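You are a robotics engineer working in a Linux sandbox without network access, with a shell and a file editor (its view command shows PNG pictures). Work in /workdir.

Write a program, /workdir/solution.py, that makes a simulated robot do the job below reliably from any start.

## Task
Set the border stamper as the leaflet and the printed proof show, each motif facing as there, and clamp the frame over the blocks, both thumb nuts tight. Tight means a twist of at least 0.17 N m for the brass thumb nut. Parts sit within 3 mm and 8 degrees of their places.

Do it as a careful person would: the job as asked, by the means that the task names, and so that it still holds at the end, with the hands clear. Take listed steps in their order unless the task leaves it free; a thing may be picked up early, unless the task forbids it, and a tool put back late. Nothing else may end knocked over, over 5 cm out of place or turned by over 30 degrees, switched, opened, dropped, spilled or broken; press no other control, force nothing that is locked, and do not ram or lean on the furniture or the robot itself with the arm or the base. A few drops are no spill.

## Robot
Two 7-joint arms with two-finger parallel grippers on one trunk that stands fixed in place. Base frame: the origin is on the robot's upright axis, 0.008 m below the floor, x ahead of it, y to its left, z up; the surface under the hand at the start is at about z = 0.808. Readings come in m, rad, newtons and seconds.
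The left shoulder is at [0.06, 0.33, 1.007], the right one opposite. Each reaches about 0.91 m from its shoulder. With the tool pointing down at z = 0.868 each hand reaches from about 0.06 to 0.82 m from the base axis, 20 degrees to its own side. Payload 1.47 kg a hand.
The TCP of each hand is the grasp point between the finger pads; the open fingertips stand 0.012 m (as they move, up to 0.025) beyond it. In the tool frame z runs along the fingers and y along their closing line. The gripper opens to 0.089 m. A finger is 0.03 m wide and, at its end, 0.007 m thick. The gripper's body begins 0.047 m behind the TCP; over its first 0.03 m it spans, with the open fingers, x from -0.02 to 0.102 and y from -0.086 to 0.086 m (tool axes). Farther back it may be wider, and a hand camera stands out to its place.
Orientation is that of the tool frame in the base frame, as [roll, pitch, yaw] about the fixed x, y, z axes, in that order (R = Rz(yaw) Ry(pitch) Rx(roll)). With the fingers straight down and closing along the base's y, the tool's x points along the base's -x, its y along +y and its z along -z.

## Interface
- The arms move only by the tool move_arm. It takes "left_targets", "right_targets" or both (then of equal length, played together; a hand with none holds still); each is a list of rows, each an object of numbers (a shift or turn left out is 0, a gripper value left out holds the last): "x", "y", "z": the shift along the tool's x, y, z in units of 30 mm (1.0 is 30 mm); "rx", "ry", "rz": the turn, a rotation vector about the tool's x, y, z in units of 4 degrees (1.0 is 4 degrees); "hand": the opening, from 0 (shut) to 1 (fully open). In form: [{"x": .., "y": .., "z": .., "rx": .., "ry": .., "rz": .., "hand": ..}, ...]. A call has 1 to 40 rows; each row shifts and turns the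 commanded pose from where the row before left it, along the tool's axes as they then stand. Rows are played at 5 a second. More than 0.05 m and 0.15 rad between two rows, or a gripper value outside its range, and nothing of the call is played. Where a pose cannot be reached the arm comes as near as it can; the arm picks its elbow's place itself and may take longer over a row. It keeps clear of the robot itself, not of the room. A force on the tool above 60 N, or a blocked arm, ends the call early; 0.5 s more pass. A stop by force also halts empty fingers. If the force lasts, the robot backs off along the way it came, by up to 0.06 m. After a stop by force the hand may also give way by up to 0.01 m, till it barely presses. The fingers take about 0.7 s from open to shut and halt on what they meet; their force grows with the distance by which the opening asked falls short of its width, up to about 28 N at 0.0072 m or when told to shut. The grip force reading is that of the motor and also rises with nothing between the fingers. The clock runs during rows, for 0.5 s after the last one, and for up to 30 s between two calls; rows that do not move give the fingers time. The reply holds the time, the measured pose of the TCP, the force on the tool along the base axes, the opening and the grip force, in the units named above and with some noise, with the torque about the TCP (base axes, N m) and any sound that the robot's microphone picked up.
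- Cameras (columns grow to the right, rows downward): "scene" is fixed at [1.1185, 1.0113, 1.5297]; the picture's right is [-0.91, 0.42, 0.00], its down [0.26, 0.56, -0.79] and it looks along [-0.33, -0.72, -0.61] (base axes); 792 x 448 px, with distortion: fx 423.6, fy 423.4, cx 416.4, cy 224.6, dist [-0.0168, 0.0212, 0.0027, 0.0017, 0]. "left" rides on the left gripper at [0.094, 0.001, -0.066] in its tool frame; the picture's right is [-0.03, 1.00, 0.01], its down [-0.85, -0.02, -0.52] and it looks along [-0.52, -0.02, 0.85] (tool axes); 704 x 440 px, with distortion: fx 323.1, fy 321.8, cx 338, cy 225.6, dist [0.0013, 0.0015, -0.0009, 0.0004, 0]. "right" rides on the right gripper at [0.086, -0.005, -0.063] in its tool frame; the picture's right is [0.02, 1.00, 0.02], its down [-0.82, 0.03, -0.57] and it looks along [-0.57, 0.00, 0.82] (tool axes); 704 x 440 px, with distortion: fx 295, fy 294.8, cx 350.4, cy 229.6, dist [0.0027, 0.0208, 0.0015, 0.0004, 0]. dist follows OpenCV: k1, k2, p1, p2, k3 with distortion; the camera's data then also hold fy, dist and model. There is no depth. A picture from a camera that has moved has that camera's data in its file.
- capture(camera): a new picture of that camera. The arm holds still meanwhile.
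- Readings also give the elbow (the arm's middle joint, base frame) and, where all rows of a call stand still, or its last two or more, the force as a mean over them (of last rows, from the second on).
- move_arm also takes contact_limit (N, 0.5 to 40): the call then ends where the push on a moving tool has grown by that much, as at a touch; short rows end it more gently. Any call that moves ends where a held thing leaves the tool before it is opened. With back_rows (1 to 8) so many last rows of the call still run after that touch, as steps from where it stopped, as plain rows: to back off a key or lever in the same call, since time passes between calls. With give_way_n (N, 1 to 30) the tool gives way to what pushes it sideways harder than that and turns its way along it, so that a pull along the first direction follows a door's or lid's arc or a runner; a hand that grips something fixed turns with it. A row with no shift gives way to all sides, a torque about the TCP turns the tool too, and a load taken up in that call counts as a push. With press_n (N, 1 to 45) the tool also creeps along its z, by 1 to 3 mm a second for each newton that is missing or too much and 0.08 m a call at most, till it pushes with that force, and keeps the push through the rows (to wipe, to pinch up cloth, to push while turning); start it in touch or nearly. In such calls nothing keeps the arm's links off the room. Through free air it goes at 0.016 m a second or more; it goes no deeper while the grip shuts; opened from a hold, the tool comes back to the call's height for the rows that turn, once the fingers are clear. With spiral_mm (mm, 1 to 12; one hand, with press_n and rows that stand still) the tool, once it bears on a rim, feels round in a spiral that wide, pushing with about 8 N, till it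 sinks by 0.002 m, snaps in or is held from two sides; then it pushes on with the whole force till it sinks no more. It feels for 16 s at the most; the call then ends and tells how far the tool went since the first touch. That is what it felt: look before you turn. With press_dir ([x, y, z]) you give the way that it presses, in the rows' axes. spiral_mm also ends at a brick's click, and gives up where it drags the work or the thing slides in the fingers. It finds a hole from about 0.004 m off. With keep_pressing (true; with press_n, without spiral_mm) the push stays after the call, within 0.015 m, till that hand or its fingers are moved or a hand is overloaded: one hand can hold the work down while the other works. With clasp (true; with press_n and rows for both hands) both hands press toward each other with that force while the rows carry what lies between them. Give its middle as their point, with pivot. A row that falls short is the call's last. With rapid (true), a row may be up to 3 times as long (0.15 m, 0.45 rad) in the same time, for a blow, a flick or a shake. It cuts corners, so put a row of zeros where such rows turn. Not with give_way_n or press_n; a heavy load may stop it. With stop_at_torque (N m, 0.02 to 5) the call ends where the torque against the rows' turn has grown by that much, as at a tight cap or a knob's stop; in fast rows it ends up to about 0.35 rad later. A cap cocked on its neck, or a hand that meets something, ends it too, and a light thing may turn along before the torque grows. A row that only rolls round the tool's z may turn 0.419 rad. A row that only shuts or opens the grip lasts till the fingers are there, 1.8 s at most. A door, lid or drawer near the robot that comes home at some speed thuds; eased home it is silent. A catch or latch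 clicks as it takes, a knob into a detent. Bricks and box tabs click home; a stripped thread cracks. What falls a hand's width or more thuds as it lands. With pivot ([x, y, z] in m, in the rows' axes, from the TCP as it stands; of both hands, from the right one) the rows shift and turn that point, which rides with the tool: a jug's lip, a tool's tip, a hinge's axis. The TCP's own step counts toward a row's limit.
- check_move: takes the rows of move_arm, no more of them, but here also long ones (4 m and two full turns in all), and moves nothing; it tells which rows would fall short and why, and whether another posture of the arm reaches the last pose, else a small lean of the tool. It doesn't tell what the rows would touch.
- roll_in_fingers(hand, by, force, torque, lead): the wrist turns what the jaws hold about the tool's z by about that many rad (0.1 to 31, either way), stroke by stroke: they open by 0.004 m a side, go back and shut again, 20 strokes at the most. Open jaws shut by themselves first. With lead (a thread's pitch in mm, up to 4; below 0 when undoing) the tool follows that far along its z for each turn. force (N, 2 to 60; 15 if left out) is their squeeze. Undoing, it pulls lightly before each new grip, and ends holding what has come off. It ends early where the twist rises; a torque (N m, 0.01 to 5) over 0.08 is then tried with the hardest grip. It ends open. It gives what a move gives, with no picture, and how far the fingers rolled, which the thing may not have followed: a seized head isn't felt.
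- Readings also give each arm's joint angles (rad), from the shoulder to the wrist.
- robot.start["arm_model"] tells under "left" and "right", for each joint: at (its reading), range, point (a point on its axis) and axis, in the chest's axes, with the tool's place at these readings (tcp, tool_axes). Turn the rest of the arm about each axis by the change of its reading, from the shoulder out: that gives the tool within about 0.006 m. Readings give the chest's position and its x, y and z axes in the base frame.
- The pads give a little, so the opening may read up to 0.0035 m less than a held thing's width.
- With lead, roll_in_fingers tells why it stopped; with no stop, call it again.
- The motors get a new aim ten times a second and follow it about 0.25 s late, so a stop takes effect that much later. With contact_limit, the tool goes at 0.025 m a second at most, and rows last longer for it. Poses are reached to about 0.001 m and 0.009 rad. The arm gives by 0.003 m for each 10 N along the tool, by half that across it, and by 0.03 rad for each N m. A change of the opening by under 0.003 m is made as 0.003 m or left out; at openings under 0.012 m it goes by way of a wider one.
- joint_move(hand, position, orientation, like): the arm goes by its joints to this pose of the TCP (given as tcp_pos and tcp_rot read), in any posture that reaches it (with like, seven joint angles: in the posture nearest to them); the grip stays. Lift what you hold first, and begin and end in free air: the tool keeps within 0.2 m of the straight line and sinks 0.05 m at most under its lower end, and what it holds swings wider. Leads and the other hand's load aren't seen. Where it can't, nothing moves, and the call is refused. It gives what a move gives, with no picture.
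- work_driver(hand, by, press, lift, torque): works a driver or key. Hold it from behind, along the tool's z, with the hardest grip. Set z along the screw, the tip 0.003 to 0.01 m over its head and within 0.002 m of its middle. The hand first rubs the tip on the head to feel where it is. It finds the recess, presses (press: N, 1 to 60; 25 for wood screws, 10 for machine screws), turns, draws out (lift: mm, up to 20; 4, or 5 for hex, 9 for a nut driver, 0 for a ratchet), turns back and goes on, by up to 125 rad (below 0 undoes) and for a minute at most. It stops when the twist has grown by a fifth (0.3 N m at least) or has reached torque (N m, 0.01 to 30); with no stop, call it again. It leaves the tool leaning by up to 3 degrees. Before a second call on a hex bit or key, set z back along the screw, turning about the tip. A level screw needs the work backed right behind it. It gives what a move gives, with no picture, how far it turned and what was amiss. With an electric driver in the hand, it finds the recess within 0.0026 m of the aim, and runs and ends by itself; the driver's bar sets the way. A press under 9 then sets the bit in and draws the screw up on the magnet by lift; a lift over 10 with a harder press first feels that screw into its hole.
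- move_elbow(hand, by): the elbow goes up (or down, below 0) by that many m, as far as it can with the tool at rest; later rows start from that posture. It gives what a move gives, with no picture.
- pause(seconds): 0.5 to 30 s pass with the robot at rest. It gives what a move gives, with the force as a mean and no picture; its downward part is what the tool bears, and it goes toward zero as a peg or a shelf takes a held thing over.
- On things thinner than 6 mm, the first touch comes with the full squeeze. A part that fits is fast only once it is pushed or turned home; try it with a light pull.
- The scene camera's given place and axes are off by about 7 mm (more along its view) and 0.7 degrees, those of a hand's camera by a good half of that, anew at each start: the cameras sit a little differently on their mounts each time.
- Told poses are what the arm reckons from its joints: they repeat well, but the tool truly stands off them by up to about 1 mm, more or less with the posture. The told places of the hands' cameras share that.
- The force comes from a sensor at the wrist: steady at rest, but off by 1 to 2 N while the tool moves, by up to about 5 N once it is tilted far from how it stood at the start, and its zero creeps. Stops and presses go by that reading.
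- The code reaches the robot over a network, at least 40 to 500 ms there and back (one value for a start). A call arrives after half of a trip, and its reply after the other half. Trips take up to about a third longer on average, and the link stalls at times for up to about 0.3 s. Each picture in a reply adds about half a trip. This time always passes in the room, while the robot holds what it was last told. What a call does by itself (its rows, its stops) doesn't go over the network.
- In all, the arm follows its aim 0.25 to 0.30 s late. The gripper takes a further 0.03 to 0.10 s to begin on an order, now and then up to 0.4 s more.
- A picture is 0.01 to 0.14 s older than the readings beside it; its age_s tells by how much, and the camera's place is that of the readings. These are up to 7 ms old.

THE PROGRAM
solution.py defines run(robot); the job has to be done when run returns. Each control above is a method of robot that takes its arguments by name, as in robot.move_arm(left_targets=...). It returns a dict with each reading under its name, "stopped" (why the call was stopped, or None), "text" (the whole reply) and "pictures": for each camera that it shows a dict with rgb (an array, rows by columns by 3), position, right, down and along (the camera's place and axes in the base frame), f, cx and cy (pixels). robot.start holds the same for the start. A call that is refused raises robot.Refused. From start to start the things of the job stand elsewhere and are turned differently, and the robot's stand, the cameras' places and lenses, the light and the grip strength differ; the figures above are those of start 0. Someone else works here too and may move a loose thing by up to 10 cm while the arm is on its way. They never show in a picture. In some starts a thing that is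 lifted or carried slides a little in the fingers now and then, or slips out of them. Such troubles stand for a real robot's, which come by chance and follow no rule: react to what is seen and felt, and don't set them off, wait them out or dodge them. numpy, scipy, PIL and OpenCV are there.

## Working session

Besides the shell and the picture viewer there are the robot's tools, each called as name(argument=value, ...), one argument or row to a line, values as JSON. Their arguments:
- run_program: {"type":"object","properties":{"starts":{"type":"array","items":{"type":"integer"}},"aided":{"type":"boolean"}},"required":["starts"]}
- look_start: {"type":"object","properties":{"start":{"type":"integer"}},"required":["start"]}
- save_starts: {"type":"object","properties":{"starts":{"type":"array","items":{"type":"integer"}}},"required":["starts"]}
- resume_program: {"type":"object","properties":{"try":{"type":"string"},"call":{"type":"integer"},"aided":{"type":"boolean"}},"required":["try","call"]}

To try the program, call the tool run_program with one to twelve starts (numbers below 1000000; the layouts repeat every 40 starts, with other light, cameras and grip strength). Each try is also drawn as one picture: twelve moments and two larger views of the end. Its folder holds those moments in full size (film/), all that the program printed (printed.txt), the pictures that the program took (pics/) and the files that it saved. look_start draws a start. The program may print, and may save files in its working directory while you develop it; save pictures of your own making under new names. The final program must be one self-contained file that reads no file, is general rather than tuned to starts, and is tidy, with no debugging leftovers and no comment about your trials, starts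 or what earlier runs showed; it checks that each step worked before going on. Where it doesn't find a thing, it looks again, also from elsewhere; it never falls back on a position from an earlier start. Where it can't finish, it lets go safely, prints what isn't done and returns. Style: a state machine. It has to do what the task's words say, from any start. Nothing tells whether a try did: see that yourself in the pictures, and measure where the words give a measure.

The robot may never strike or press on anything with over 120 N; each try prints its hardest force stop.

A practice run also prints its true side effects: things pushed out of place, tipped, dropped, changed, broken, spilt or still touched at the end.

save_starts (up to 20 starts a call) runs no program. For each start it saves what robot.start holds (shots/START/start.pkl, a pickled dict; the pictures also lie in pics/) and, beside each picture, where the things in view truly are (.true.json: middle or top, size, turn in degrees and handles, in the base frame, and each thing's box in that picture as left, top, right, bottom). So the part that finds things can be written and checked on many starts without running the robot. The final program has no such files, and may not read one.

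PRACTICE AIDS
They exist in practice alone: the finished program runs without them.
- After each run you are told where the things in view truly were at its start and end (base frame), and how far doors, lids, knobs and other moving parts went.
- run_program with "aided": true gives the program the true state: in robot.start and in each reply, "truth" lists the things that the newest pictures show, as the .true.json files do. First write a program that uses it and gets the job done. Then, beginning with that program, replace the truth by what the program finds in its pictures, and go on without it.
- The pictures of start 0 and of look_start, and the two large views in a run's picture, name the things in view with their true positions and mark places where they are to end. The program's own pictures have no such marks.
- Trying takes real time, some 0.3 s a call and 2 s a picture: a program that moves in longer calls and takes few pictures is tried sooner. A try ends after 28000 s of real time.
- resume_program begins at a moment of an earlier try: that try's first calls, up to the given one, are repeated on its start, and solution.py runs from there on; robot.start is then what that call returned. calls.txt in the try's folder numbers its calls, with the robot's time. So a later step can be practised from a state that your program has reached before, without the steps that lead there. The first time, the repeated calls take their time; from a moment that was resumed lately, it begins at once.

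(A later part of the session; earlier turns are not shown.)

```bash
cd /workdir && cat src/60_bench* src/70_plan*
```

```text
# ---------------------------------------------------------------- what is known of the table

class Bench:
    """Where the things are.

    home is the pose in which the bed was found: its x runs from the leaflet towards the blocks,
    its y towards the back of the table, and its origin lies on the table top. edge is a like pose on the front edge.
    """
    TABLE = Box.slab(3, 3, -0.5, 0)
    LEAFLET = Box.slab(0.5, 0.3, 0, 0.28, x=-0.44, y=-0.09)
    KEPT_CLEAR = [Box.slab(0.5, 1, 0, 0.28, x=-0.445),         # the leaflet's side
                  Box.slab(2, 0.5, 0, 0.21, y=0.42),           # the back, with iron and sprayer
                  Box.slab(0.7, 0.4, 0, 0.02, x=-0.15, y=0.28)]  # the ironing pad
    LOW_CLUTTER = Box.slab(2, 0.5, 0, 0.047, y=0.27)
    BRINK = 0.11    # what is dropped nearer than this to the edge may bounce off the table

    def __init__(self, bed):
        self.bed, self.home = bed, levelled(bed.pose)
        self.frame = self.proof = self.board = self.edge = self.cup = None
        self.loose = []
        self.mounted = {}

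    def at(self, x, y, z=0.0):
        return self.home @ shift(x, y, z)

    @property
    def boards(self):
        return [board for board in (self.proof, self.board) if board]

    @property
    def clapper(self):
        """A box round all the places, behind the block board, where the clapper may lie."""
        back = apply(inv(self.home), self.board.corners())[:, 1].max()
        return Box.slab(0.18, 0.3, 0, 0.047, x=0.46, y=back + 0.165).at(self.home)

    def level(self, points):
        """The height of the table or board under the points."""
        on_board = np.any([board.distance(points, 2) < 0 for board in self.boards], 0)
        return self.home[2, 3] + BOARD_TOP * on_board

    def inland(self, points):
        """How far the points lie from the table's front edge."""
        return apply(inv(self.edge), points)[..., 1]

    def off_proof(self, pose):
        """A pose of the bed, swung about its heel till the proof board and the frame leave room for a finger."""
        corners = apply(pose, raised(rectangle(FINGER_WIDTH, BED_WIDTH, STUDS[1]), 0))
        beside = [(self.proof, 21 * MM)] + [(box, 28 * MM) for box in self.frame_boxes()]
        lack = max(room - box.distance(corners, 2).min() for box, room in beside)
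        return pose @ shift(HEEL) @ turn(Z * np.clip(lack, 0, 28 * MM) / (STUDS[1] - HEEL)) @ shift(-HEEL)

    def stands(self, part):
        """Whether a part stands upright on the table or on a board."""
        return tilt_of(part.pose) < DEG and abs(part.pose[2, 3] - self.level(part.middle)) < MM

    def unsunk(self, part):
        """A part's pose, raised if it seems to reach into the surface under it."""
        return lifted(part.pose, max(self.level(part.points).min() - part.points[:, 2].min(), 0))

    def remember(self, thing):
        if thing.kind == "frame":
            self.frame = thing
        else:
            self.loose.append(thing)

    def forget(self, thing):
        self.loose = [part for part in self.loose if part is not thing]
        if thing is self.frame:
            self.frame = None

    def stock(self, least_fit=0.0):
        """How many parts of each kind are known, loose or mounted."""
        return collections.Counter(part.kind for part in [*self.loose, *self.mounted.values()] if part.fit >= least_fit)

    def weed(self, wanted):
        """Forgets doubtful sightings of those kinds of which all that are wanted are known for sure."""
        lacking = wanted - self.stock(GOOD_FIT)
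        self.loose = [part for part in self.loose if part.fit >= GOOD_FIT or part.kind in lacking]

    @property
    def stamper(self):
        return Stamper(self.mounted.values())

    def stamper_boxes(self):
        return placed(self.stamper.boxes, self.bed.pose)

    def on_bed(self, key):
        return Thing(self.mounted[key].kind, self.bed.pose @ self.mounted[key].pose)

    def over_bed(self):
        return [Box.slab(BED_LENGTH, BED_WIDTH - 10 * MM, BED_TOP, 0.1).at(self.bed.pose)]

    def parts_in(self, boxes):
        return [part for part in self.loose if clearance(part.boxes, boxes) < 0]

    def near_cup(self, point, reach):
        return self.cup is not None and np.linalg.norm((point - self.cup)[:2]) < reach

    def fixtures(self):
        """Boxes of all that is not to be touched, the table itself aside."""
        boxes = placed(self.KEPT_CLEAR, self.home) + self.boards
        if self.proof:
            boxes += [Box.slab(10 * MM, 48 * MM, 0, REST_TOP, x, 25 * MM).at(self.proof.pose)
                      for x in (-88 * MM, 88 * MM)]
        if self.cup is not None:
            boxes += [Box.slab(0.084, 0.036, 0, CUP_TOP).at(flat_pose(self.cup, k * np.pi / 4)) for k in range(4)]
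        return boxes

    def frame_boxes(self):
        return self.frame.boxes if self.frame else []

    def lying_boxes(self, without=None):
        return [box for thing in self.loose + [self.frame] if thing and thing is not without for box in thing.boxes]

    def obstacles(self, without=None):
        stamper = [] if without is self.bed else self.stamper_boxes()
        return [self.TABLE.at(self.home)] + self.fixtures() + stamper + self.lying_boxes(without)

    def hiders(self, near, without=None):
        """Boxes that may hide something within a hand's width of a point."""
        boxes = self.stamper_boxes() + self.lying_boxes(without)
        return [box for box in boxes if 2 * MM < box.distance(near) < 0.1]

    def free_spots(self, part, shunned=()):
        """A few spots, well apart, where the part can stand with room for the fingers; each with its cost."""
        spots = apply(self.edge, raised(grid(np.arange(-0.1, 0.55, 0.006), np.arange(0.045, 0.24, 0.006)), 0))
        edges = np.array([board.distance(spots, 2) for board in self.boards])
        flat = ((edges < -22 * MM) | (edges > 30 * MM)).all(0)
        others = [box for box in self.obstacles(part)[1:] if not any(box is board for board in self.boards)]
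        room = np.min([box.distance(spots, 2) for box in [*others, *shunned, self.LOW_CLUTTER.at(self.home)]], 0)
        costs = (45 * MM - room).clip(0, None) / 0.02 + np.linalg.norm(spots - part.middle, axis=1)
        costs += 2 * np.linalg.norm(spots[:, :2] - BETWEEN_HANDS, axis=1)
        costs += (self.BRINK - self.inland(spots)).clip(0, None) / 0.05
        chosen = []
        for index in np.argsort(costs):
            apart = (np.linalg.norm(spots[chosen] - spots[index], axis=1) > 0.05).all()
            if flat[index] and room[index] > 25 * MM and apart:
                chosen.append(index)
        return [(np.r_[spots[index, :2], self.level(spots[index])], costs[index]) for index in chosen[:7]]


# ---------------------------------------------------------------- planning

BETWEEN_HANDS = (0.45, 0.0)
SPARE = 12 * MM
HOVER = 55 * MM
SECOND_CARRY, HANDY = 2.0, 2.4    # costs: of having to take a thing again, and the most that a handy transfer has
UNDERSIDE = np.array([(x, y, 2 * MM * (abs(x) < -HEEL - MM))
                      for x, y in grid(np.linspace(HEEL, -HEEL, 86), (-BED_WIDTH / 2, 0, BED_WIDTH / 2))])


@dataclass(eq=False)
class Grasp:
    """The tool's pose in the axes of the thing that it grips; seating is the further cost of mounting the thing so."""
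    pose: np.ndarray
    width: float
    cost: float
    seating: float


def grasp(width, lowest, heading, lean, short=0.0, cost=0.0, mounts=False, axes=np.eye(4)):
    """A grasp with the lowest corner of the fingers at that height; mounts tells if the thing can be mounted so.

    A lean below 0 brings the camera low, from where it judges a seat badly.
    Leaning fingers may stay short of the thing's far side, so that they clear the table when it lies on that side.
    """
    height = lowest + 9 * MM * np.cos(lean) + 15 * MM * abs(np.sin(lean))
    pads = axes @ turn(Z * heading) @ tool_pose((-short * np.sign(lean), 0, height), 0, lean)
    seating = 3 * min(lean, 0) ** 2 if mounts else np.inf
    return Grasp(pads @ shift(z=9 * MM - fingertip(width)), width, cost + 0.3 * abs(lean) + 40 * short, seating)


@functools.cache
def grasps_of(kind):
    if kind == "bed":
        return [grasp(BED_WIDTH, 2 * MM, *way, axes=shift(STUDS[1]))
                for way in grid((0, 180), np.arange(-10, 51, 10)) * DEG]
    if kind == "frame":
        return [grasp(FRAME_WIDTH, lowest, *way, cost=12 * abs(x) + 20 * lowest, mounts=lowest > 0, axes=shift(x))
                for lowest, x in grid((1.5, -3), np.arange(-90, 91, 15)) * MM
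                for way in grid((0, 180), np.arange(0, 49, 12)) * DEG]
    headings = np.arange(0, 360, 30 if kind == "nut" else 90)
    ways = [(heading * DEG, lean * DEG, short * MM)
            for heading, lean, short in grid(headings, np.arange(-90, 91, 15), (0, 4.5, 9))
            if not short or abs(lean) > 20 and (kind != "nut" or short < 5 and heading % 180 == 0)]
    over = shift(z=NUT_TOP if kind == "nut" else 8 * MM) @ turn(X * np.pi)
    if kind == "nut":
        return ([grasp(NUT, 8 * MM, *way, mounts=True) for way in ways if not way[1]]
                + [grasp(NUT, 1 * MM, *way) for way in ways]
                + [grasp(NUT, 0.5 * MM, *way, axes=over)
                   for way in ways if not way[2] and not 35 * DEG < abs(way[1]) < 70 * DEG])
    return ([grasp(BODY, FLANGE_TOP + 3.5 * MM, *way, mounts=abs(way[1]) < 50 * DEG and not way[2]) for way in ways]
            + [grasp(FLANGE, -2 * MM, *way, axes=over) for way in ways])


@functools.cache
def viewpoints():
    """Camera poses a unit away from the origin, which they show a little above the middle; and their headings."""
    ways = grid(*[np.arange(-0.78, 0.8, 0.13)] * 2, np.arange(0, 360, 20) * DEG)
    sights = unit(raised(ways[:, :2], 1))
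    return np.array([shift(*sight) @ turn(swing(Z, sight)) @ turn(Z * (heading - np.pi / 2)) @ turn(X * (np.pi - 0.12))
                     for sight, heading in zip(sights, ways[:, 2])]), ways[:, 2]


def awkwardness(hand, tools, above=HOVER):
    """The cost of tool poses and of the poses above them; infinite where they are not to be had."""
    tilt, slope = np.arccos(np.clip(-tools[..., 2, 2], -1, 1)), np.arcsin(np.clip(abs(tools[..., 2, 1]), 0, 1))
    costs, sound = np.full(tilt.shape, np.inf), (tilt < 56 * DEG) & (slope < 25 * DEG) & (tools[..., 2, 0] > -0.55)
    ease = np.minimum(hand.arm.ease(tools[sound]), hand.arm.ease(lifted(tools[sound], above)))
    costs[sound] = np.where(ease > 0, (tilt + 3 * slope)[sound] + 0.6 * (1 - ease) ** 2, np.inf)
    return costs


@dataclass
class Place:
    """A pose for a thing, and what speaks against it; a seat on the bed has a key."""
    pose: np.ndarray
    cost: float = 0.0
    key: object = None


@dataclass
class Transfer:
    """A way to carry a thing to a place."""
    hand: Hand
    grasp: Grasp
    place: Place
    cost: float


class Planner:
    """Chooses hands, grasps and places."""

    def __init__(self, bench, hands):
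        self.bench, self.hands = bench, hands
        self.chance = np.random.default_rng(0)    # keeps a stop that led nowhere from being chosen for ever
        for hand in hands:
            hand.arm.tall_things = [Bench.LEAFLET.at(bench.home)]

    def rests(self, thing, shunned=(), tilts=(0, 25)):
        """Places at which a loose thing can be let go; it settles upright or on its side."""
        if thing.kind == "frame":
            return [Place(self.bench.proof.pose @ flat_pose((x, 25 * MM, REST_TOP), yaw), abs(x) * 5)
                    for x, yaw in grid((0, 15 * MM, 30 * MM), (0, np.pi))]
        shape, rests = SHAPES[thing.kind], []
        spots = self.bench.free_spots(thing, shunned)
        for tilt, yaw, side in grid(tilts, np.arange(0, 360, 30), np.arange(0, 360, 90)) * DEG:
            if tilt or not side:
                pose = turn(Z * yaw) @ turn(Y * tilt) @ turn(Z * side) @ shift(*-shape.middle)
                pose = lifted(pose, 6 * MM * (tilt > 102 * DEG) - apply(pose, shape.points)[:, 2].min())
                rests += [Place(flat_pose(spot, yaw_of(self.bench.home)) @ pose, cost + 2 * tilt)
                          for spot, cost in spots]
        return rests

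    def transfer(self, thing, goals, active, stop_tilts=(), shunned=()):
        """The best way to take a thing to a goal, or else to a stop, with one of the tilts, from which there is one."""
        grasps = grasps_of(thing.kind)
        grips = np.array([one.pose for one in grasps])
        obstacles, clapper = self.bench.obstacles(thing), self.bench.clapper

        def cramp(pose, index):
            boxes = placed(hand_boxes(grasps[index].width + SPARE), pose @ grips[index])
            room, risk = clearance(boxes, obstacles), -clearance(boxes, [clapper]) / (15 * MM)
            return np.inf if room < 0 else max(1 - room / (4 * MM), 0) + max(risk, 0)

        def costs_at(places):
            poses, costs = np.array([place.pose for place in places]), np.array([place.cost for place in places])
            return np.array([awkwardness(hand, poses[:, None] @ grips) + costs[:, None] for hand in self.hands])

        def cheapest(places, costs):
            least, choice = np.inf, None
            for hand, place, index in zip(*np.unravel_index(np.argsort(costs, None)[:400], costs.shape)):
                if costs[hand, place, index] >= least:
                    break
                cost = costs[hand, place, index] + cramp(places[place].pose, index)
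                if cost < least:
                    least, choice = cost, Transfer(self.hands[hand], grasps[index], places[place], cost)
            return choice

        if not goals:
            return None
        picking = costs_at([Place(thing.pose)])
        for costs, hand in zip(picking, self.hands):
            rolls = hand.arm.posture(thing.pose @ grips)[0][:, 6]
            costs += 0.05 * abs(rolls - hand.read("joint angles")[6]) if hand is active else 0.6
        for index in np.flatnonzero(np.isfinite(picking).any((0, 1))):
            picking[..., index] += cramp(thing.pose, index) + grasps[index].cost
        putting = costs_at(goals) + [0 if goals[0].key is None else one.seating for one in grasps]
        direct = cheapest(goals, picking + putting)
        stops = self.rests(thing, shunned, stop_tilts) if stop_tilts and not direct else []
        if not stops:
            return direct
        onward = putting.min(1) + SECOND_CARRY
        for hand, index in np.argwhere(np.isfinite(onward)):
            onward[hand, index] += cramp(goals[putting[hand, :, index].argmin()].pose, index) + grasps[index].cost
        poses = np.array([stop.pose for stop in stops])
        tips = poses[:, None] @ np.array([one.pose @ shift(z=fingertip(one.width + SPARE)) for one in grasps])
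        digging = tips[..., 2, 3] - abs(tips[..., 2, 0]) * FINGER_WIDTH / 2 < self.bench.level(place_of(poses))[:, None]
        stopping = np.where(digging, np.inf, costs_at(stops) + self.chance.uniform(0, 0.2, (len(stops), 1)))
        return cheapest(stops, picking + stopping + (stopping + onward[:, None]).min((0, 2))[:, None])

    def seats(self, kind, wanted):
        """The places on the bed for a kind of thing; wanted holds things by their keys, posed in the bed's axes."""
        return [Place(self.bench.bed.pose @ pose, key=key)
                for key, seat in wanted.items() if seat.kind == kind for pose in like_poses(kind, seat.pose)]

    def aside(self, part, active, shunned, wanted=None):
        """The best way to get a part out of the shunned boxes: into a wanted seat that is handy, or onto a free spot.

        There it is stood upright; else laid on its side as a step towards that; else laid as it lies now.
        """
        def rests(tilts, carries):
            return [replace(rest, cost=rest.cost + carries * SECOND_CARRY) for rest in self.rests(part, shunned, tilts)]

        seating = wanted and self.transfer(part, self.seats(part.kind, wanted), active)
        if seating and seating.cost < HANDY:
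            return seating
        return (self.transfer(part, rests((0, 25), 1), active, (90, 105) if part.kind == "nut" else (100, 120), shunned)
                or self.transfer(part, rests((tilt_of(part.pose) / DEG,), 3), active))

    def unloading(self, hand):
        """A pose in which the hand can put its load down as it holds it."""
        thing = Thing(hand.load.kind, hand.pose @ hand.load.pose)
        options = [(awkwardness(hand, rest.pose @ inv(hand.load.pose)) + rest.cost, rest.pose)
                   for rest in self.rests(thing)]
        for cost, pose in sorted(options, key=lambda option: option[0]):
            boxes = placed(hand_boxes(hand.opening + SPARE), pose @ inv(hand.load.pose))
            if np.isfinite(cost) and clearance(boxes, self.bench.obstacles()) > 0:
                return pose
        raise Setback(f"there is no room for the {thing.kind}")

    def ascent(self, hand):
        """Poses by which the hand rises clear of the table; where there is room, it draws a part in from the brink."""
        bench, start = self.bench, hand.pose
        by = np.clip(bench.home[2, 3] + 0.11 - start[2, 3], 0, HOVER)
        if hand.load and hand.load.kind != "frame":
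            boxes, obstacles = hand.boxes(), bench.obstacles()
            for inward, share in grid(np.arange(bench.BRINK - bench.inland(place_of(start)), 0.01, -0.025), (0.3, 0.6)):
                stops = [lifted(start, share * by), lifted(shift(*bench.edge[:3, 1] * inward) @ start, by)]
                room = min(clearance(placed(boxes, pose), obstacles) for pose in hand.way(*stops, 0.008))
                if room > 7 * MM and hand.arm.ease(stops[1]) > 0:
                    return stops
        return [lifted(start, by / 2), hand.arm.drawn_in(lifted(start, by))]

    def route(self, hand, goal, opening=None):
        """Poses by which the hand gets to a goal: the lowest way that is clear and within reach."""
        def over(pose, z):
            return hand.arm.drawn_in(at_height(pose, max(pose[2, 3], z)))

        def room(pose):
            return clearance(placed(boxes, pose), obstacles)

        boxes, obstacles, routes = hand.boxes(opening), self.bench.obstacles(), []
        wanted = min(12 * MM, room(hand.pose) - MM, room(goal) - MM)
        for rise in (0, 0.025, 0.06, 0.12, 0.22):
            z = min(hand.pose[2, 3], goal[2, 3]) + rise
            stops = [over(hand.pose, z), over(goal, z)][:2 * bool(rise)] + [goal]
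            poses = hand.path(stops, 0.02)
            flaw = max(wanted - min(map(room, poses)), 0) - 0.01 * min(hand.arm.ease(np.array(poses)).min() + 0.15, 0)
            if flaw <= 0:
                return stops
            routes.append((flaw, stops))
        return min(routes, key=lambda route: route[0])[1]

    def outlook(self, target, fineness, active, earlier=()):
        """A hand and its pose for a picture of the target, that fine per pixel, from another side than earlier ones."""
        cameras, headings = viewpoints()
        sights, options = place_of(cameras), []
        costs = 2 * (1 - sights[:, 2]) + 0.2 * abs(wrap(headings - yaw_of(self.bench.home) - np.pi / 2)) ** 2
        for view in earlier:
            apart = np.arccos((sights @ unit(place_of(view.camera) - target)).clip(-1, 1))
            costs = costs + 12 * (25 * DEG - apart).clip(0, None)
        for hand in self.hands:
            tools = cameras @ inv(hand.mount)
            tools[:, :3, 3] += target + sights * (fineness * hand.focal - 1)
            ease = hand.arm.ease(tools)
            folded = (0.3 - hand.arm.posture(tools)[0][:, 1]).clip(0, None)
            total = costs + 0.4 * (1 - ease) ** 2 + folded + 0.8 * (hand is not active)
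            options += [(total[k], hand, tools[k]) for k in np.flatnonzero((ease > 0.1) & (tools[:, 2, 2] < -0.45))]
        obstacles = self.bench.obstacles() + [Bench.LOW_CLUTTER.at(self.bench.home)]
        for _, hand, tool in sorted(options, key=lambda option: option[0]):
            if clearance(placed(hand_boxes(OPEN), tool), obstacles) > 15 * MM:
                return hand, tool
        return None

    def pitched_bed(self, pose, pitch):
        """The bed over a level pose, with its near end raised by that angle, let down till it touches."""
        pose = pose @ shift(HEEL) @ turn(-Y * pitch) @ shift(-HEEL)
        underside = apply(pose, UNDERSIDE)
        return lifted(pose, (self.bench.level(underside) - underside[:, 2]).max())

    def resting_bed(self, pose):
        """The bed as it comes to lie at a place, maybe with one end on a board."""
        poses = [self.pitched_bed(levelled(pose), pitch) for pitch in np.arange(0, 3, 0.05) * DEG]
        return min(poses, key=lambda one: one[2, 3])

    def raised_bed(self, pose, share):
        """The bed with its near end raised, by that share of what it takes to clear block board and clapper."""
        pitch = 3 * DEG
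        for box, room in ((self.bench.board, 6 * MM), (self.bench.clapper, 14 * MM * (UNDERSIDE[:, 0] > POCKETS[-1]))):
            above = UNDERSIDE[box.distance(apply(pose, UNDERSIDE), 2) < room, 0]
            pitch = max(pitch, np.arctan2(box.high[2] + 2 * MM, above.min(initial=1) - HEEL))
        return self.pitched_bed(pose, min(pitch, 13 * DEG) * share)

    def haul(self, start, goal):
        """Poses of the bed as it is raised at its near end, swung about its heel, slid, swung again and lowered."""
        heels = [apply(pose, HEEL * X) for pose in (start, goal)]
        run = (heels[1] - heels[0]) * np.sign((heels[1] - heels[0]) @ start[:3, 0])
        course = np.arctan2(run[1], run[0]) if np.linalg.norm(run) > 0.1 else yaw_of(start)
        stages = np.array([(*heels[end][:2], wrap(yaw - course), share) for end, yaw, share in (
            (0, yaw_of(start), 0), (0, yaw_of(start), 1), (0, course, 1),
            (1, course, 1), (1, yaw_of(goal), 1), (1, yaw_of(goal), 0))])
        steps = [stages[:1]] + [np.linspace(a, b, int(np.linalg.norm((b - a) * (1, 1, 0.4, 0.08)) / 0.008) + 2)[1:]
                                for a, b in zip(stages, stages[1:])]
        return np.array([self.raised_bed(flat_pose((x, y, 0), course + yaw) @ shift(-HEEL), share)
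                         for x, y, yaw, share in np.concatenate(steps)])

    def hauler(self, poses):
        """The cost of taking the bed through the poses, and the hand and grasp that do it best."""
        options = [(awkwardness(hand, poses[::3] @ one.pose, 0.02).max() + one.cost, hand, one)
                   for hand in self.hands for one in grasps_of("bed")]
        beside = [box for box in self.bench.fixtures() + self.bench.frame_boxes() if box is not self.bench.board]

        def cramped(cost, hand, one):
            boxes = placed(hand_boxes(one.width), one.pose) + SHAPES["bed"].boxes[:1]
            room = min(clearance(placed(boxes, pose), beside) for pose in [*poses[4::4], poses[-1]])
            return cost + max(1 - room / (10 * MM), 0) ** 2 * 4, hand, one

        options.sort(key=lambda option: option[0])
        return min([cramped(*option) for option in options[:3] if np.isfinite(option[0])] or options,
                   key=lambda option: option[0])

    def lane(self, poses):
        """Boxes round all that the bed and the fingers sweep."""
        swept = [Box.slab(BED_LENGTH + 0.03, BED_WIDTH + 0.03, -6 * MM, 0.1),
                 Box.slab(0.08, 0.11, -6 * MM, 0.1, STUDS[1])]
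        return [box.at(pose) for pose in [*poses[::3], poses[-1]] for box in swept]

    def discomfort(self, pose):
        """The cost of working with the bed at a pose; infinite unless it lies firm and both studs are within reach."""
        bench, along = self.bench, np.arange(0, 0.1, 0.004)
        spots = apply(pose, raised(grid(along, (-10 * MM, 10 * MM)), 0)[:, None] * [(1, 1, 0), (-1, 1, 0)])
        firm = along[(bench.board.distance(spots, 2) < 0).reshape(len(along), -1).all(1)].max(initial=0)
        studs = apply(pose, [(x, 0, 0.075) for x in STUDS])
        ease = np.max([[hand.arm.ease(hand.arm.plumb(stud)) for stud in studs] for hand in self.hands], 0).min()
        if firm < 45 * MM or ease < 0 or bench.near_cup(studs[1], 0.11) or bench.clapper.distance(studs[1], 2) < 0.05:
            return np.inf
        return 3 * (1 - firm / 0.1) ** 2 + 2 * (1 - ease) ** 2

    def work_place(self):
        """A pose for the bed across the block board, with its heel off the board; None if it can be taken to none."""
        bench, options = self.bench, []
        for x, y, yaw in grid(np.arange(0.1, 0.22, 0.012), np.arange(-0.024, 0.025, 0.008), np.arange(-39, 7, 3) * DEG):
            pose = bench.home @ flat_pose((x, y, 0), yaw) @ shift(-HEEL)
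            if bench.board.distance(apply(pose, UNDERSIDE[:3]), 2).min() > 38 * MM:
                strip = Box.slab(BED_LENGTH + 0.06, BED_WIDTH + 0.06, 0, 0.1).at(pose)
                crowd = sum(strip.distance(part.middle, 2) < 0 for part in bench.loose)
                squeeze = max(1 - clearance(placed(SHAPES["bed"].boxes, pose), [bench.proof]) / (12 * MM), 0)
                options.append((self.discomfort(pose) + 0.15 * crowd + 4 * squeeze + 15 * abs(y), pose))
        least, choice = np.inf, None
        for rank, (cost, pose) in enumerate(sorted(options, key=lambda option: option[0])):
            if cost >= least or rank > 25 and least < cost + 3:
                break
            cost += self.hauler(self.haul(bench.bed.pose, pose))[0]
            if cost < least:
                least, choice = cost, pose
        return choice
```

```bash
cd /workdir && cat src/10_base* && cat dev/hook.py dev/ed.py dev/build.py
```

```text
"""Sets the border stamper after its printed proof and clamps it with frame and thumb nuts.

Lengths are in metres and angles in radians; a pose is a 4 x 4 matrix in the base frame.
The file runs from geometry over seeing, moving and planning to the state machine, Job.
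"""
import collections
import contextlib
import enum
import functools
import itertools
from dataclasses import dataclass, replace

import cv2
import numpy as np
from scipy import ndimage
from scipy.spatial import cKDTree
from scipy.spatial.transform import Rotation

MM = 0.001
DEG = np.pi / 180
X, Y, Z = np.eye(3)


# ---------------------------------------------------------------- geometry

def unit(v):
    return v / np.maximum(np.linalg.norm(v, axis=-1, keepdims=True), 1e-12)


def dot(a, b):
    return (a * b).sum(-1)


def wrap(angle):
    return (angle + np.pi) % (2 * np.pi) - np.pi


def shift(x=0.0, y=0.0, z=0.0):
    pose = np.eye(4)
    pose[:3, 3] = x, y, z
    return pose


def turn(vector):
    pose = np.eye(4)
    pose[:3, :3] = cv2.Rodrigues(np.array(vector, float))[0]
    return pose


def flat_pose(position, yaw):
    return shift(*position) @ turn(Z * yaw)


def inv(pose):
    return np.linalg.inv(pose)


def apply(pose, points):
    """Points through one pose, or through each pose of a stack."""
    moved = np.asarray(points) @ np.swapaxes(pose[..., :3, :3], -1, -2)
    return moved + (pose[:3, 3] if pose.ndim == 2 else pose[..., None, :3, 3])


def place_of(pose):
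    return pose[..., :3, 3]


def yaw_of(pose):
    return np.arctan2(pose[..., 1, 0], pose[..., 0, 0])


def tilt_of(pose):
    return np.arccos(np.clip(pose[..., 2, 2], -1, 1))


def turn_of(pose):
    return Rotation.from_matrix(pose[:3, :3]).as_rotvec()


def gap(a, b):
    """Distance and angle between two poses."""
    step = inv(a) @ b
    return np.linalg.norm(place_of(step)), np.linalg.norm(turn_of(step))


def swing(a, b):
    """Rotation vector of the shortest turn from direction a to direction b."""
    axis = np.cross(a, b)
    if np.linalg.norm(axis) < 1e-9:
        return np.zeros(3) if a @ b > 0 else np.pi * unit(np.cross(a, np.roll(a, 1) + X))
    return unit(axis) * np.arctan2(np.linalg.norm(axis), a @ b)


def lifted(pose, by):
    return shift(z=by) @ pose


def at_height(pose, z):
    return shift(z=z - pose[2, 3]) @ pose


def levelled(pose):
    return flat_pose(place_of(pose), yaw_of(pose))


def grid(*axes):
    return np.stack(np.meshgrid(*axes, indexing="ij"), -1).reshape(-1, len(axes))


def blocked(points, rays, normals, offsets):
    """Which of the segments from the points along the rays pass through a convex solid."""
    rate = rays @ normals.T + 1e-12
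    reach = (offsets - 0.2 * MM - points @ normals.T) / rate
    return np.where(rate < 0, reach, 0).max(-1) < np.where(rate > 0, reach, 1).min(-1)


@dataclass
class Box:
    """A box between two corners, given in the axes of a pose."""
    pose: np.ndarray
    low: np.ndarray
    high: np.ndarray

    @classmethod
    def slab(cls, length, width, bottom, top, x=0.0, y=0.0):
        return cls(np.eye(4), np.array([x - length / 2, y - width / 2, bottom]),
                   np.array([x + length / 2, y + width / 2, top]))

    def at(self, pose):
        return Box(pose @ self.pose, self.low, self.high)

    def centre(self):
        return apply(self.pose, (self.low + self.high) / 2)

    def corners(self):
        return apply(self.pose, grid(*zip(self.low, self.high)))

    def distance(self, points, axes=3):
        """Signed distance of points; with two axes, that from the box's outline."""
        local = apply(inv(self.pose), points)
        out = np.maximum(self.low - local, local - self.high)[..., :axes]
        return np.linalg.norm(np.maximum(out, 0), axis=-1) + np.minimum(out.max(-1), 0)

    def hides(self, points, eye):
        points, eye = apply(inv(self.pose), points), apply(inv(self.pose), eye)
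        return blocked(points, eye - points, np.r_[np.eye(3), -np.eye(3)], np.r_[self.high, -self.low])


def clearance(ours, theirs):
    """The least gap between two lists of boxes, along their separating axes; below 0 where they overlap."""
    (centres, axes, halves), (others, other_axes, other_halves) = (
        map(np.array, zip(*[(box.centre, box.pose[:3, :3].T, (box.high - box.low) / 2) for box in boxes]))
        for boxes in (ours, theirs))
    a, b = np.broadcast_arrays(axes[:, None], other_axes[None])
    crossed = np.cross(a[:, :, :, None], b[:, :, None]).reshape(*a.shape[:2], 9, 3)
    ways = np.swapaxes(np.concatenate([a, b, unit(crossed)], 2), 2, 3)
    apart = abs((others[None] - centres[:, None])[:, :, None] @ ways)
    spans = halves[:, None, None] @ abs(a @ ways) + other_halves[None, :, None] @ abs(b @ ways)
    return (apart - spans).max(-1).min()


def placed(boxes, pose):
    return [box.at(pose) for box in boxes]


class Setback(Exception):
    """A step did not work out; the job looks at the table anew and goes on from there."""


class Shortfall(Setback):
    """An arm could not go all the way."""


class Stuck(Exception):
    """The job cannot be finished."""




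# ======== practice log
import pickle, time, traceback
np.set_printoptions(precision=1, suppress=True, linewidth=200)
_KIND = {'green leaf block':'leaf','blue flower block':'flower','yellow diamond block':'diamond','red heart block':'heart','brass thumb nut':'nut','stamper bed':'bed','clamp frame':'frame','proof board':'proof','block board':'board'}
_H = {'bed': .035, 'frame': .008, 'nut': .0145}
class _Spy:
    def __init__(s, r): s.r = r; s.start = r.start; s.Refused = r.Refused; s.n = 0; s.truth = []; s.t = 0; s.pics = 0
    def __getattr__(s, k):
        def f(**a):
            s.n += 1
            o = getattr(s.r, k)(**a)
            s.t = o.get('time', s.t)
            if 'left_joint angles' in o:
                with open('joints.txt', 'a') as f: _print(s.n, *[x for h in ('left', 'right') for x in list(o[h + '_joint angles']) + list(o[h + '_tcp_pos'])], file=f)
            for l in o.get('text', '').split(chr(10)):
                if 'leant' in l or 'sound' in l or 'thud' in l: _log('  NOTE', l[:150])
            if k == 'move_elbow': _log('  elbow', a['hand'], o[a['hand'] + '_elbow'], o['stopped'])
            if k == 'capture': s.truth = o.get('truth') or []; s.pics += 1
            if k == 'roll_in_fingers': _log('  roll', o['stopped'], o.get('fingers rolled'), 'z', o[a['hand'] + '_tcp_pos'][2], o['text'][-200:].replace(chr(10), '|') if o['stopped'] else '')
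            elif 'press_n' in a: _log('  press', str(o['stopped'])[30:80], [o[h + '_tcp_pos'][2] for h in ('left', 'right')])
            elif o.get('stopped') and 'contact_limit' not in a: _log('  STOP', o['stopped'])
            return o
        return f
_print = print
def _log(*a):
    with open('log.txt', 'a') as f: _print(f'[{_S.n} p{_S.pics} {_S.t:.0f}s]', *a, file=f)
import sys
def print(*a): _log('!!', *a, '' if isinstance(sys.exc_info()[1], (Setback, Stuck, type(None))) else 'CRASH ' + traceback.format_exc().replace(chr(10), '|')[-700:]); _print(f'[{_S.n}]', str(a[0])[:110])
def _show(P): return f"({P[0,3]*1e3:.1f} {P[1,3]*1e3:.1f} {P[2,3]*1e3:.1f} y{yaw_of(P)/DEG:.1f} t{tilt_of(P)/DEG:.1f})"
def _err(kind, pose):
    c = apply(pose, Z * _H.get(kind, .023) / 2)
    T = [t for t in _S.truth if _KIND.get(t['name']) == kind]
    if not T: return ''
    t = min(T, key=lambda t: np.linalg.norm(t['centre'] - c)); m = 360 / SYMMETRY.get(kind, 2)
    return f"err{(c - t['centre']) * 1e3} y{(yaw_of(pose) / DEG - t['yaw'] + m / 2) % m - m / 2:.1f} t{t['tilt']}"
def _wrap(cls, name, after):
    f = getattr(cls, name)
    def g(self, *a, **k):
        r = f(self, *a, **k); after(self, r, *a, **k); return r
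    setattr(cls, name, g)
def _rel(w, P): return _show(inv(w.bench.home) @ P)
_wrap(Worker, 'confirm', lambda w, r, t, v: _log('  confirm', w.hand.name, t.kind, _rel(w, t.pose), f'{t.fit:.2f}', _err(t.kind, t.pose)))
_wrap(Worker, 'measure_bed', lambda w, r, *a: _log('  bed', r, _rel(w, w.bench.bed.pose), f'{w.bench.bed.fit:.2f}', _err('bed', w.bench.bed.pose)))
_wrap(Worker, 'measure_load', lambda w, r, v: _log('  load', _show(w.hand.load.pose), _err(w.hand.load.kind, w.hand.pose @ w.hand.load.pose)))
for _m in ('press_in', 'slip_on'): _wrap(Worker, _m, lambda w, r, seated, *a: _log('  FIT', r, w.hand.name, w.hand.load.kind, 'tool off', place_of(inv(seated) @ w.hand.pose) * 1e3, 'lean', round(180 - tilt_of(w.hand.pose) / DEG), 'head', round(yaw_of(inv(w.bench.bed.pose) @ w.hand.pose) / DEG)))
_wrap(Hand, 'untwist', lambda h, r: _log('  UNTWIST', h.name, h.read('joint angles')))
Job.MOST_SETBACKS = 4
_wrap(Worker, 'let_go', lambda w, r, *a: w.hand.read('gripper_force') > 1 and _log('  EMPTYFORCE', w.hand.read('gripper_force')))
_wrap(Worker, 'close_on', lambda w, r, t, g: _log('  held', t.kind, f'{w.hand.opening*1e3:.1f}', w.hand.read('gripper_force'), _show(w.hand.load.pose)))
_wrap(Worker, 'put_down', lambda w, r, p: _log('  put', _rel(w, p)))
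_wrap(Worker, 'note_parts', lambda w, r, *a: _log('  parts', *[f'{p.kind}{_rel(w, p.pose)}{p.fit:.2f}' for p in w.bench.loose]))
_wrap(Hand, 'feel', lambda h, r, *a, **k: _log('    feel', r, (place_of(h.pose) - place_of(a[-1])) * 1e3, f'{yaw_of(inv(a[-1]) @ h.pose) / DEG:.2f}', h.read('contact_force')))
_wrap(Planner, 'work_place', lambda p, r: _log('  place', r is not None and _rel(p, r), 'board', _rel(p, p.bench.board.pose), 'cup', p.bench.cup is not None and apply(inv(p.bench.home), p.bench.cup) * 1e3))
_move = Hand.move
def _moved(h, *goals, **k):
    try: _move(h, *goals, **k)
    except Setback:
        _log('  SHORT', h.name, _show(h.pose), 'goal', _show(goals[-1]), 'n', len(goals), 'joints', h.read('joint angles').tolist(), 'elbow', h.read('elbow') * 1e3, [l for l in h.reading['text'].split(chr(10)) if not l.startswith(('left_', 'right_', 'chest', 'time'))]); raise
Hand.move = _moved
_sits = sits
def sits(part, seat):
    r = _sits(part, seat); _log('  sits', r, part.kind, _show(inv(seat) @ part.pose), f'{part.fit:.2f}', _err(part.kind, part.pose)); return r
_LOOKS = []
def _looked(h, v):
    _LOOKS.append(dict(n=_S.n, hand=h.name, pose=h.pose, mount=h.mount, opening=h.opening, truth=_S.truth, load=h.load and (h.load.kind, h.load.pose.copy())))
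    pickle.dump(_LOOKS, open('looks.pkl', 'wb'))
_wrap(Hand, 'look', _looked)
def _plain(o):
    if isinstance(o, (Thing, Box, Bench)): return ('@' + type(o).__name__, {k: _plain(v) for k, v in vars(o).items()})
    if isinstance(o, list): return [_plain(v) for v in o]
    if type(o) is dict: return {k: _plain(v) for k, v in o.items()}
    return o
def _rich(o):
    if isinstance(o, tuple) and len(o) == 2 and isinstance(o[0], str) and o[0][0] == '@':
        x = object.__new__(globals()[o[0][1:]]); vars(x).update(_rich(o[1])); return x
    if isinstance(o, list): return [_rich(v) for v in o]
    if type(o) is dict: return {k: _rich(v) for k, v in o.items()}
    return o
_step = Job.step; _SNAP = {}
def _logged(j, state):
    _log(state.name, f'cpu {time.process_time():.0f}')
    if j.bench:
        _SNAP[_S.n] = pickle.dumps(_plain(dict(state=state.name, bench=j.bench, active=j.hands.index(j.worker.hand), mounts=[h.mount for h in j.hands], loads=[h.load for h in j.hands],
            job={k: v for k, v in vars(j).items() if k not in ('find_bed', 'robot', 'hands', 'bench', 'worker', 'planner', 'interrupted', 'setbacks')})))
        pickle.dump(_SNAP, open('snap.pkl', 'wb'))
    if state.name == globals().get('_UNTIL'): return State.END
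    return _step(j, state)
Job.step = _logged
def run(robot):
    global _S
    _S = _Spy(robot)
    if '_START' in globals():
        _S.start = dict(_S.pause(seconds=0.5), **_START)
    else:
        _st = dict(arm_model=robot.start['arm_model'], pictures={h: {k: np.array(v).tolist() for k, v in p.items() if k != 'rgb'} for h, p in robot.start['pictures'].items()})
        globals()['_START'] = _st
    pickle.dump(globals()['_START'], open('start.pkl', 'wb'))
    j = Job(_S)
    try:
        if '_RESUME' in globals():
            d = _rich(pickle.loads(_RESUME)); vars(j).update(d['job']); j.bench = d['bench']; j.worker = Worker(j.hands, j.bench); j.planner = j.worker.planner
            j.worker.hand = j.hands[d['active']]
            for h, m, l in zip(j.hands, d['mounts'], d['loads']): h.mount, h.load, h.finger_pictures = m, l, h.finger_pictures * 4
            j.find_bed = lambda: State[d['state']]
            if '_experiment' in globals(): return _experiment(j)
        j.run()
    except Exception as e: _log(traceback.format_exc()); _print('CRASH', repr(e)[:150], [f.name for f in traceback.extract_tb(e.__traceback__)][-4:])
    _log('end', f'cpu {time.process_time():.0f}')
import glob
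def F(n): return glob.glob(f'/workdir/src/{n}*')[0] if str(n).isdigit() else n
def sub(n, a, b, c=1):
    f=F(n);s=open(f).read()
    assert s.count(a)>=1 and (c==0 or s.count(a)==c), (f, a, s.count(a))
    open(f,'w').write(s.replace(a,b))
def span(n, a, b, new):
    """replace from start of a up to start of b (b None: end)"""
    f=F(n);s=open(f).read();assert s.count(a)==1,(a,s.count(a))
    i=s.index(a);j=len(s) if b is None else s.index(b,i+1)
    open(f,'w').write(s[:i]+new+s[j:])
"""build.py [final] | [until=STATE] [resume=DIR:CALL] [extra=FILE]"""
import glob,sys,pickle
s=''.join(open(f).read() for f in sorted(glob.glob('/workdir/src/*.py')))
A=dict(a.split('=') for a in sys.argv[1:] if '=' in a)
if 'final' not in sys.argv:
    s+=open('/workdir/dev/hook.py').read()
    if 'until' in A: s+=f"_UNTIL={A['until']!r}\n"
    if 'resume' in A:
        d,n=A['resume'].split(':');s+=f"_RESUME={pickle.load(open(f'/workdir/runs/{d}/snap.pkl','rb'))[int(n)]!r}\n"
        s+=f"_START={pickle.load(open(f'/workdir/runs/{d}/start.pkl','rb'))!r}\n"
    if 'extra' in A: s+=open('/workdir/dev/'+A['extra']).read()
compile(s,'solution.py','exec');open('/workdir/solution.py','w').write(s);print(len(s.splitlines()),'lines')
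```

```bash
cd /workdir && ls runs | grep 048 && grep -a "!!" runs/048*_43/log.txt runs/048*_41/log.txt runs/048*_42/log.txt | cut -c1-220; grep -n "_FIT" src/20* src/30* src/40* | head -20; sed -n '/^def find_long/,/^def /p' src/40_find.py
```

```text
048_start40
048_start41
048_start42
048_start43
048_start45
048_start47
048_start49
048_start50
048_start52
048_start58
src/20_shapes.py:138:FAINT_FIT, LEAST_FIT, GOOD_FIT = 0.33, 0.46, 0.6
src/40_find.py:126:    return (part.fit > LEAST_FIT and -6 * MM < height < 50 * MM and buried.mean() < 0.1
src/40_find.py:154:        upright = any(part.fit > GOOD_FIT and tilt_of(part.pose) < UPRIGHT for part in found)
def find_long(shape, views, centre, length, width, spread):
    """The bed or the frame, with its top in a rectangle round a pose and turned from it by up to a right angle."""
    plan = Plan(centre, length, width, 2 * MM)
    on_top = (abs((shape.points - shape.middle) @ Z) < 0.1 * MM) & shape.shown(Z - shape.points)
    field = blur(plan.mean(views[:1], edge_field), 1.0)
    yaws, responses = np.arange(-90, 90, 2) * DEG, []
    for yaw in yaws:
        stencil = np.zeros((185, 185, 2), np.float32)
        columns, rows, _ = np.rint(apply(turn(Z * yaw), shape.points[on_top]) / plan.cell + 92).astype(int).T
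        np.add.at(stencil, (rows, columns), -doubled(apply(turn(Z * yaw), shape.ways[on_top])))
        responses.append(correlate(field, stencil))
    turns = yaws[np.argmax(responses, 0)] + yaw_of(centre)
    return best([locate(shape, flat_pose(plan.points[cell] - shape.middle, turns[cell]), views, spread)
                 for cell in peaks(np.max(responses, 0), 9, 0)[:4]] or [Thing(shape.kind, centre, 0)])


def find_board(views, guess, least, most):grep: runs/048*_43/log.txt: No such file or directory
grep: runs/048*_41/log.txt: No such file or directory
grep: runs/048*_42/log.txt: No such file or directory
```

```bash
cd /workdir && for s in 43 41 42; do echo == $s; grep -a "!!" runs/048_start$s/log.txt | cut -c1-200; done; tail -60 runs/048_start43/log.txt | cut -c1-190
```

```text
== 43
[119 p25 275s] !! CLEAR_LANE: stopped in row 8 (right hand): the held thing left the tool; the commanded pose is now the measured one 
[219 p42 506s] !! PULL_BED: the bed did not slide: stopped in row 19 (right hand): the force on the tool changed by as much as was asked; the commanded pose now lies on the row's line, as far along as
[260 p54 589s] !! RECOVER: the frame is not in sight 
[299 p66 681s] !! RECOVER: the frame is not in sight 
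[338 p78 776s] !! RECOVER: the frame is not in sight 
[390 p94 890s] !! STOW_FRAME: the frame is not where it was 
[395 p94 900s] !! Not done: 5 blocks are not set; the frame is not on; 2 of the nuts are not tight; the stamper is not back in its place. 
== 41
[194 p37 454s] !! PULL_BED: the bed has slipped out of the fingers 
[224 p46 508s] !! STOW_FRAME: there is no way to take the frame 
[406 p84 966s] !! PUT_FRAME: stopped in row 4 (left hand): the held thing left the tool; the commanded pose is now the measured one 
[617 p108 1355s] !! PUT_NUT: the nut has slipped out of the fingers 
[711 p138 1658s] !! PUT_NUT: the nut is not where it was 
[806 p168 1988s] !! PUT_NUT: the nut is not where it was 
[836 p177 2077s] !! PUT_NUT: the nut is not where it was 
[1071 p218 2652s] !! PUT_NUT: the nut did not go into its place 
[1077 p218 2663s] !! Not done: 2 of the nuts are not tight; the stamper is not back in its place. 
== 42
[21 p6 32s] !! FIND_BED: the bed is not in sight 
[41 p12 77s] !! FIND_BED: the bed is not in sight 
[487 p89 1359s] !! TIGHTEN_NUT: the nut has not come tight 
[575 p108 1640s] !! The stamper is set and clamped. 
[140 p31 303s]   parts nut(233.3 -116.2 8.0 y32.9 t0.0)0.86 nut(246.4 -175.3 8.0 y7.9 t0.0)0.88 heart(354.6 -100.8 8.0 y-97.1 t0.0)0.75 leaf(420.4 -206.8 0.0 y126.9 t0.0)0.77 leaf(460.5 41.2
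[140 p31 303s] STOW_FRAME cpu 85
[140 p31 303s] COUNT_PARTS cpu 85
[140 p31 303s] CLEAR_LANE cpu 85
[143 p32 318s]   confirm right heart (353.9 -100.8 8.0 y-97.4 t0.0) 0.75 err[-0.6  0.7 -1.2] y0.1 t0
[145 p32 322s]     feel False [-0.2 -0.1  0.4] 0.20 [-0.6 -0.9  0. ]
[146 p32 323s]   held heart 19.9 17.8 (-11.8 0.0 37.5 y-180.0 t150.0)
[150 p33 329s]   load (-12.1 0.0 37.4 y180.0 t150.0) err[-0.7 -1.  -2. ] y0.2 t0
[150 p33 329s]   bed True (-1.6 0.3 1.0 y0.2 t0.2) 0.71 err[-0.7 -0.6 -0.3] y-0.3 t0
[151 p33 334s]     feel False [-0.1 -0.3 -0.4] 0.06 [-0.6 -0.2  0.5]
[152 p33 336s]     feel True [0.2 0.4 5.2] -0.09 [-0.9 -0.6  0.7]
[153 p33 339s]   press  it sank and bears again, or is held from two side [1.1673, 0.8415]
[153 p33 339s]   FIT True right heart tool off [-2.4 -0.3  2. ] lean 31 head -180
[155 p33 342s] CLEAR_LANE cpu 87
[157 p33 347s]   elbow right [-0.0179, -0.288, 1.291] None
[159 p34 348s]   confirm right flower (510.4 -111.2 0.0 y59.6 t0.0) 0.69 err[-1.2  0.5 -1.2] y0.1 t0
[161 p34 353s]     feel False [-0.4  0.2 -0.4] 0.18 [-0.9 -0.3  0.6]
[162 p34 354s]   held flower 19.9 18.8 (0.2 -0.0 33.6 y90.0 t179.8)
[165 p34 360s]   elbow right [-0.0499, -0.286, 1.2799] None
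[167 p34 364s]     feel True [-0.4  0.3 12. ] 0.16 [-1.  -0.6  0.9]
[169 p34 367s]   put (545.7 -116.5 0.0 y-60.0 t0.0)
[169 p34 367s] CLEAR_LANE cpu 89
[171 p34 372s]   elbow right [0.2031, -0.3009, 1.2668] None
[179 p37 380s]   parts leaf(362.7 43.3 6.5 y-169.2 t21.9)0.74 nut(233.3 -116.2 8.0 y32.9 t0.0)0.86 nut(246.4 -175.3 8.0 y7.9 t0.0)0.88 leaf(420.4 -206.8 0.0 y126.9 t0.0)0.77 leaf(460.5 41.2 
[182 p38 387s]   confirm right leaf (362.6 43.6 6.5 y-169.3 t21.7) 0.71 err[0.3 0.2 0.4] y0.2 t22
[186 p38 393s]     feel False [1.  0.6 0.2] -0.07 [-0.7 -0.4  0.2]
[187 p38 394s]   held leaf 19.9 18.4 (-4.8 -0.0 41.4 y-90.0 t149.9)
[191 p38 402s]     feel True [-0.1  0.1 14. ] 0.15 [-0.8 -1.1  1.2]
[193 p38 405s]   put (299.0 -147.3 8.0 y180.0 t0.0)
[193 p38 405s] CLEAR_LANE cpu 95
[193 p38 405s] CHECK_LANE cpu 95
[201 p40 414s]   elbow right [0.165, -0.2391, 1.2699] None
[203 p41 415s]   parts nut(246.2 -175.9 8.0 y22.1 t0.0)0.87 leaf(298.9 -148.1 8.0 y179.9 t0.0)0.74 nut(233.3 -116.2 8.0 y32.9 t0.0)0.86 leaf(420.4 -206.8 0.0 y126.9 t0.0)0.77 leaf(460.5 41.2
[203 p41 415s] PULL_BED cpu 101
[205 p41 426s]   elbow right [0.3019, -0.2711, 1.1691] None
[207 p42 427s]   bed True (-1.5 0.5 1.1 y-0.1 t0.2) 0.67 err[-0.7 -0.8 -0.1] y-0.6 t0
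[209 p42 431s]     feel False [ 0.5 -0.1 -0.5] 0.11 [-0.5 -0.7  0.3]
[210 p42 432s]   held bed 55.9 27.3 (157.7 0.0 23.2 y-180.0 t179.9)
[219 p42 506s] !! PULL_BED: the bed did not slide: stopped in row 19 (right hand): the force on the tool changed by as much as was asked; the commanded pose now lies on the row's line, as fa
[219 p42 506s] RECOVER cpu 102
[221 p42 509s]     feel True [ 0.1 -0.1 39.1] 0.11 [-0.5  0.2  0.7]
[232 p45 523s]   bed True (303.7 -59.3 6.8 y-20.8 t0.4) 0.70 err[-0.3 -0.  -1.4] y-0.3 t1
[258 p53 588s]   elbow right [0.1908, -0.1662, 1.2181] None
[260 p54 589s] !! RECOVER: the frame is not in sight 
[260 p54 589s] RECOVER cpu 151
[272 p57 618s]   bed True (303.4 -59.7 6.8 y-20.7 t0.4) 0.74 err[-0.4  0.5 -1.4] y-0.2 t1
[299 p66 681s] !! RECOVER: the frame is not in sight 
[299 p66 681s] RECOVER cpu 198
[311 p69 707s]   bed True (303.8 -59.7 6.8 y-20.8 t0.4) 0.73 err[-0.6  0.2 -1.4] y-0.3 t1
[338 p78 776s] !! RECOVER: the frame is not in sight 
[338 p78 776s] RECOVER cpu 251
[350 p81 806s]   bed True (303.7 -59.6 6.8 y-20.8 t0.4) 0.74 err[-0.5  0.2 -1.4] y-0.3 t1
[386 p93 883s]   parts nut(246.2 -175.9 8.0 y22.1 t0.0)0.87 leaf(298.9 -148.1 8.0 y179.9 t0.0)0.74 nut(233.3 -116.2 8.0 y32.9 t0.0)0.86 leaf(420.4 -206.8 0.0 y126.9 t0.0)0.77 leaf(460.5 41.2
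[386 p93 883s] STOW_FRAME cpu 292
[388 p93 889s]   elbow right [0.2562, -0.2059, 1.193] None
[390 p94 890s] !! STOW_FRAME: the frame is not where it was 
[390 p94 890s] WITHDRAW cpu 292
[395 p94 900s]   elbow right [-0.072, -0.2889, 1.2701] None
[395 p94 900s] !! Not done: 5 blocks are not set; the frame is not on; 2 of the nuts are not tight; the stamper is not back in its place. 
[395 p94 900s] end cpu 292
```

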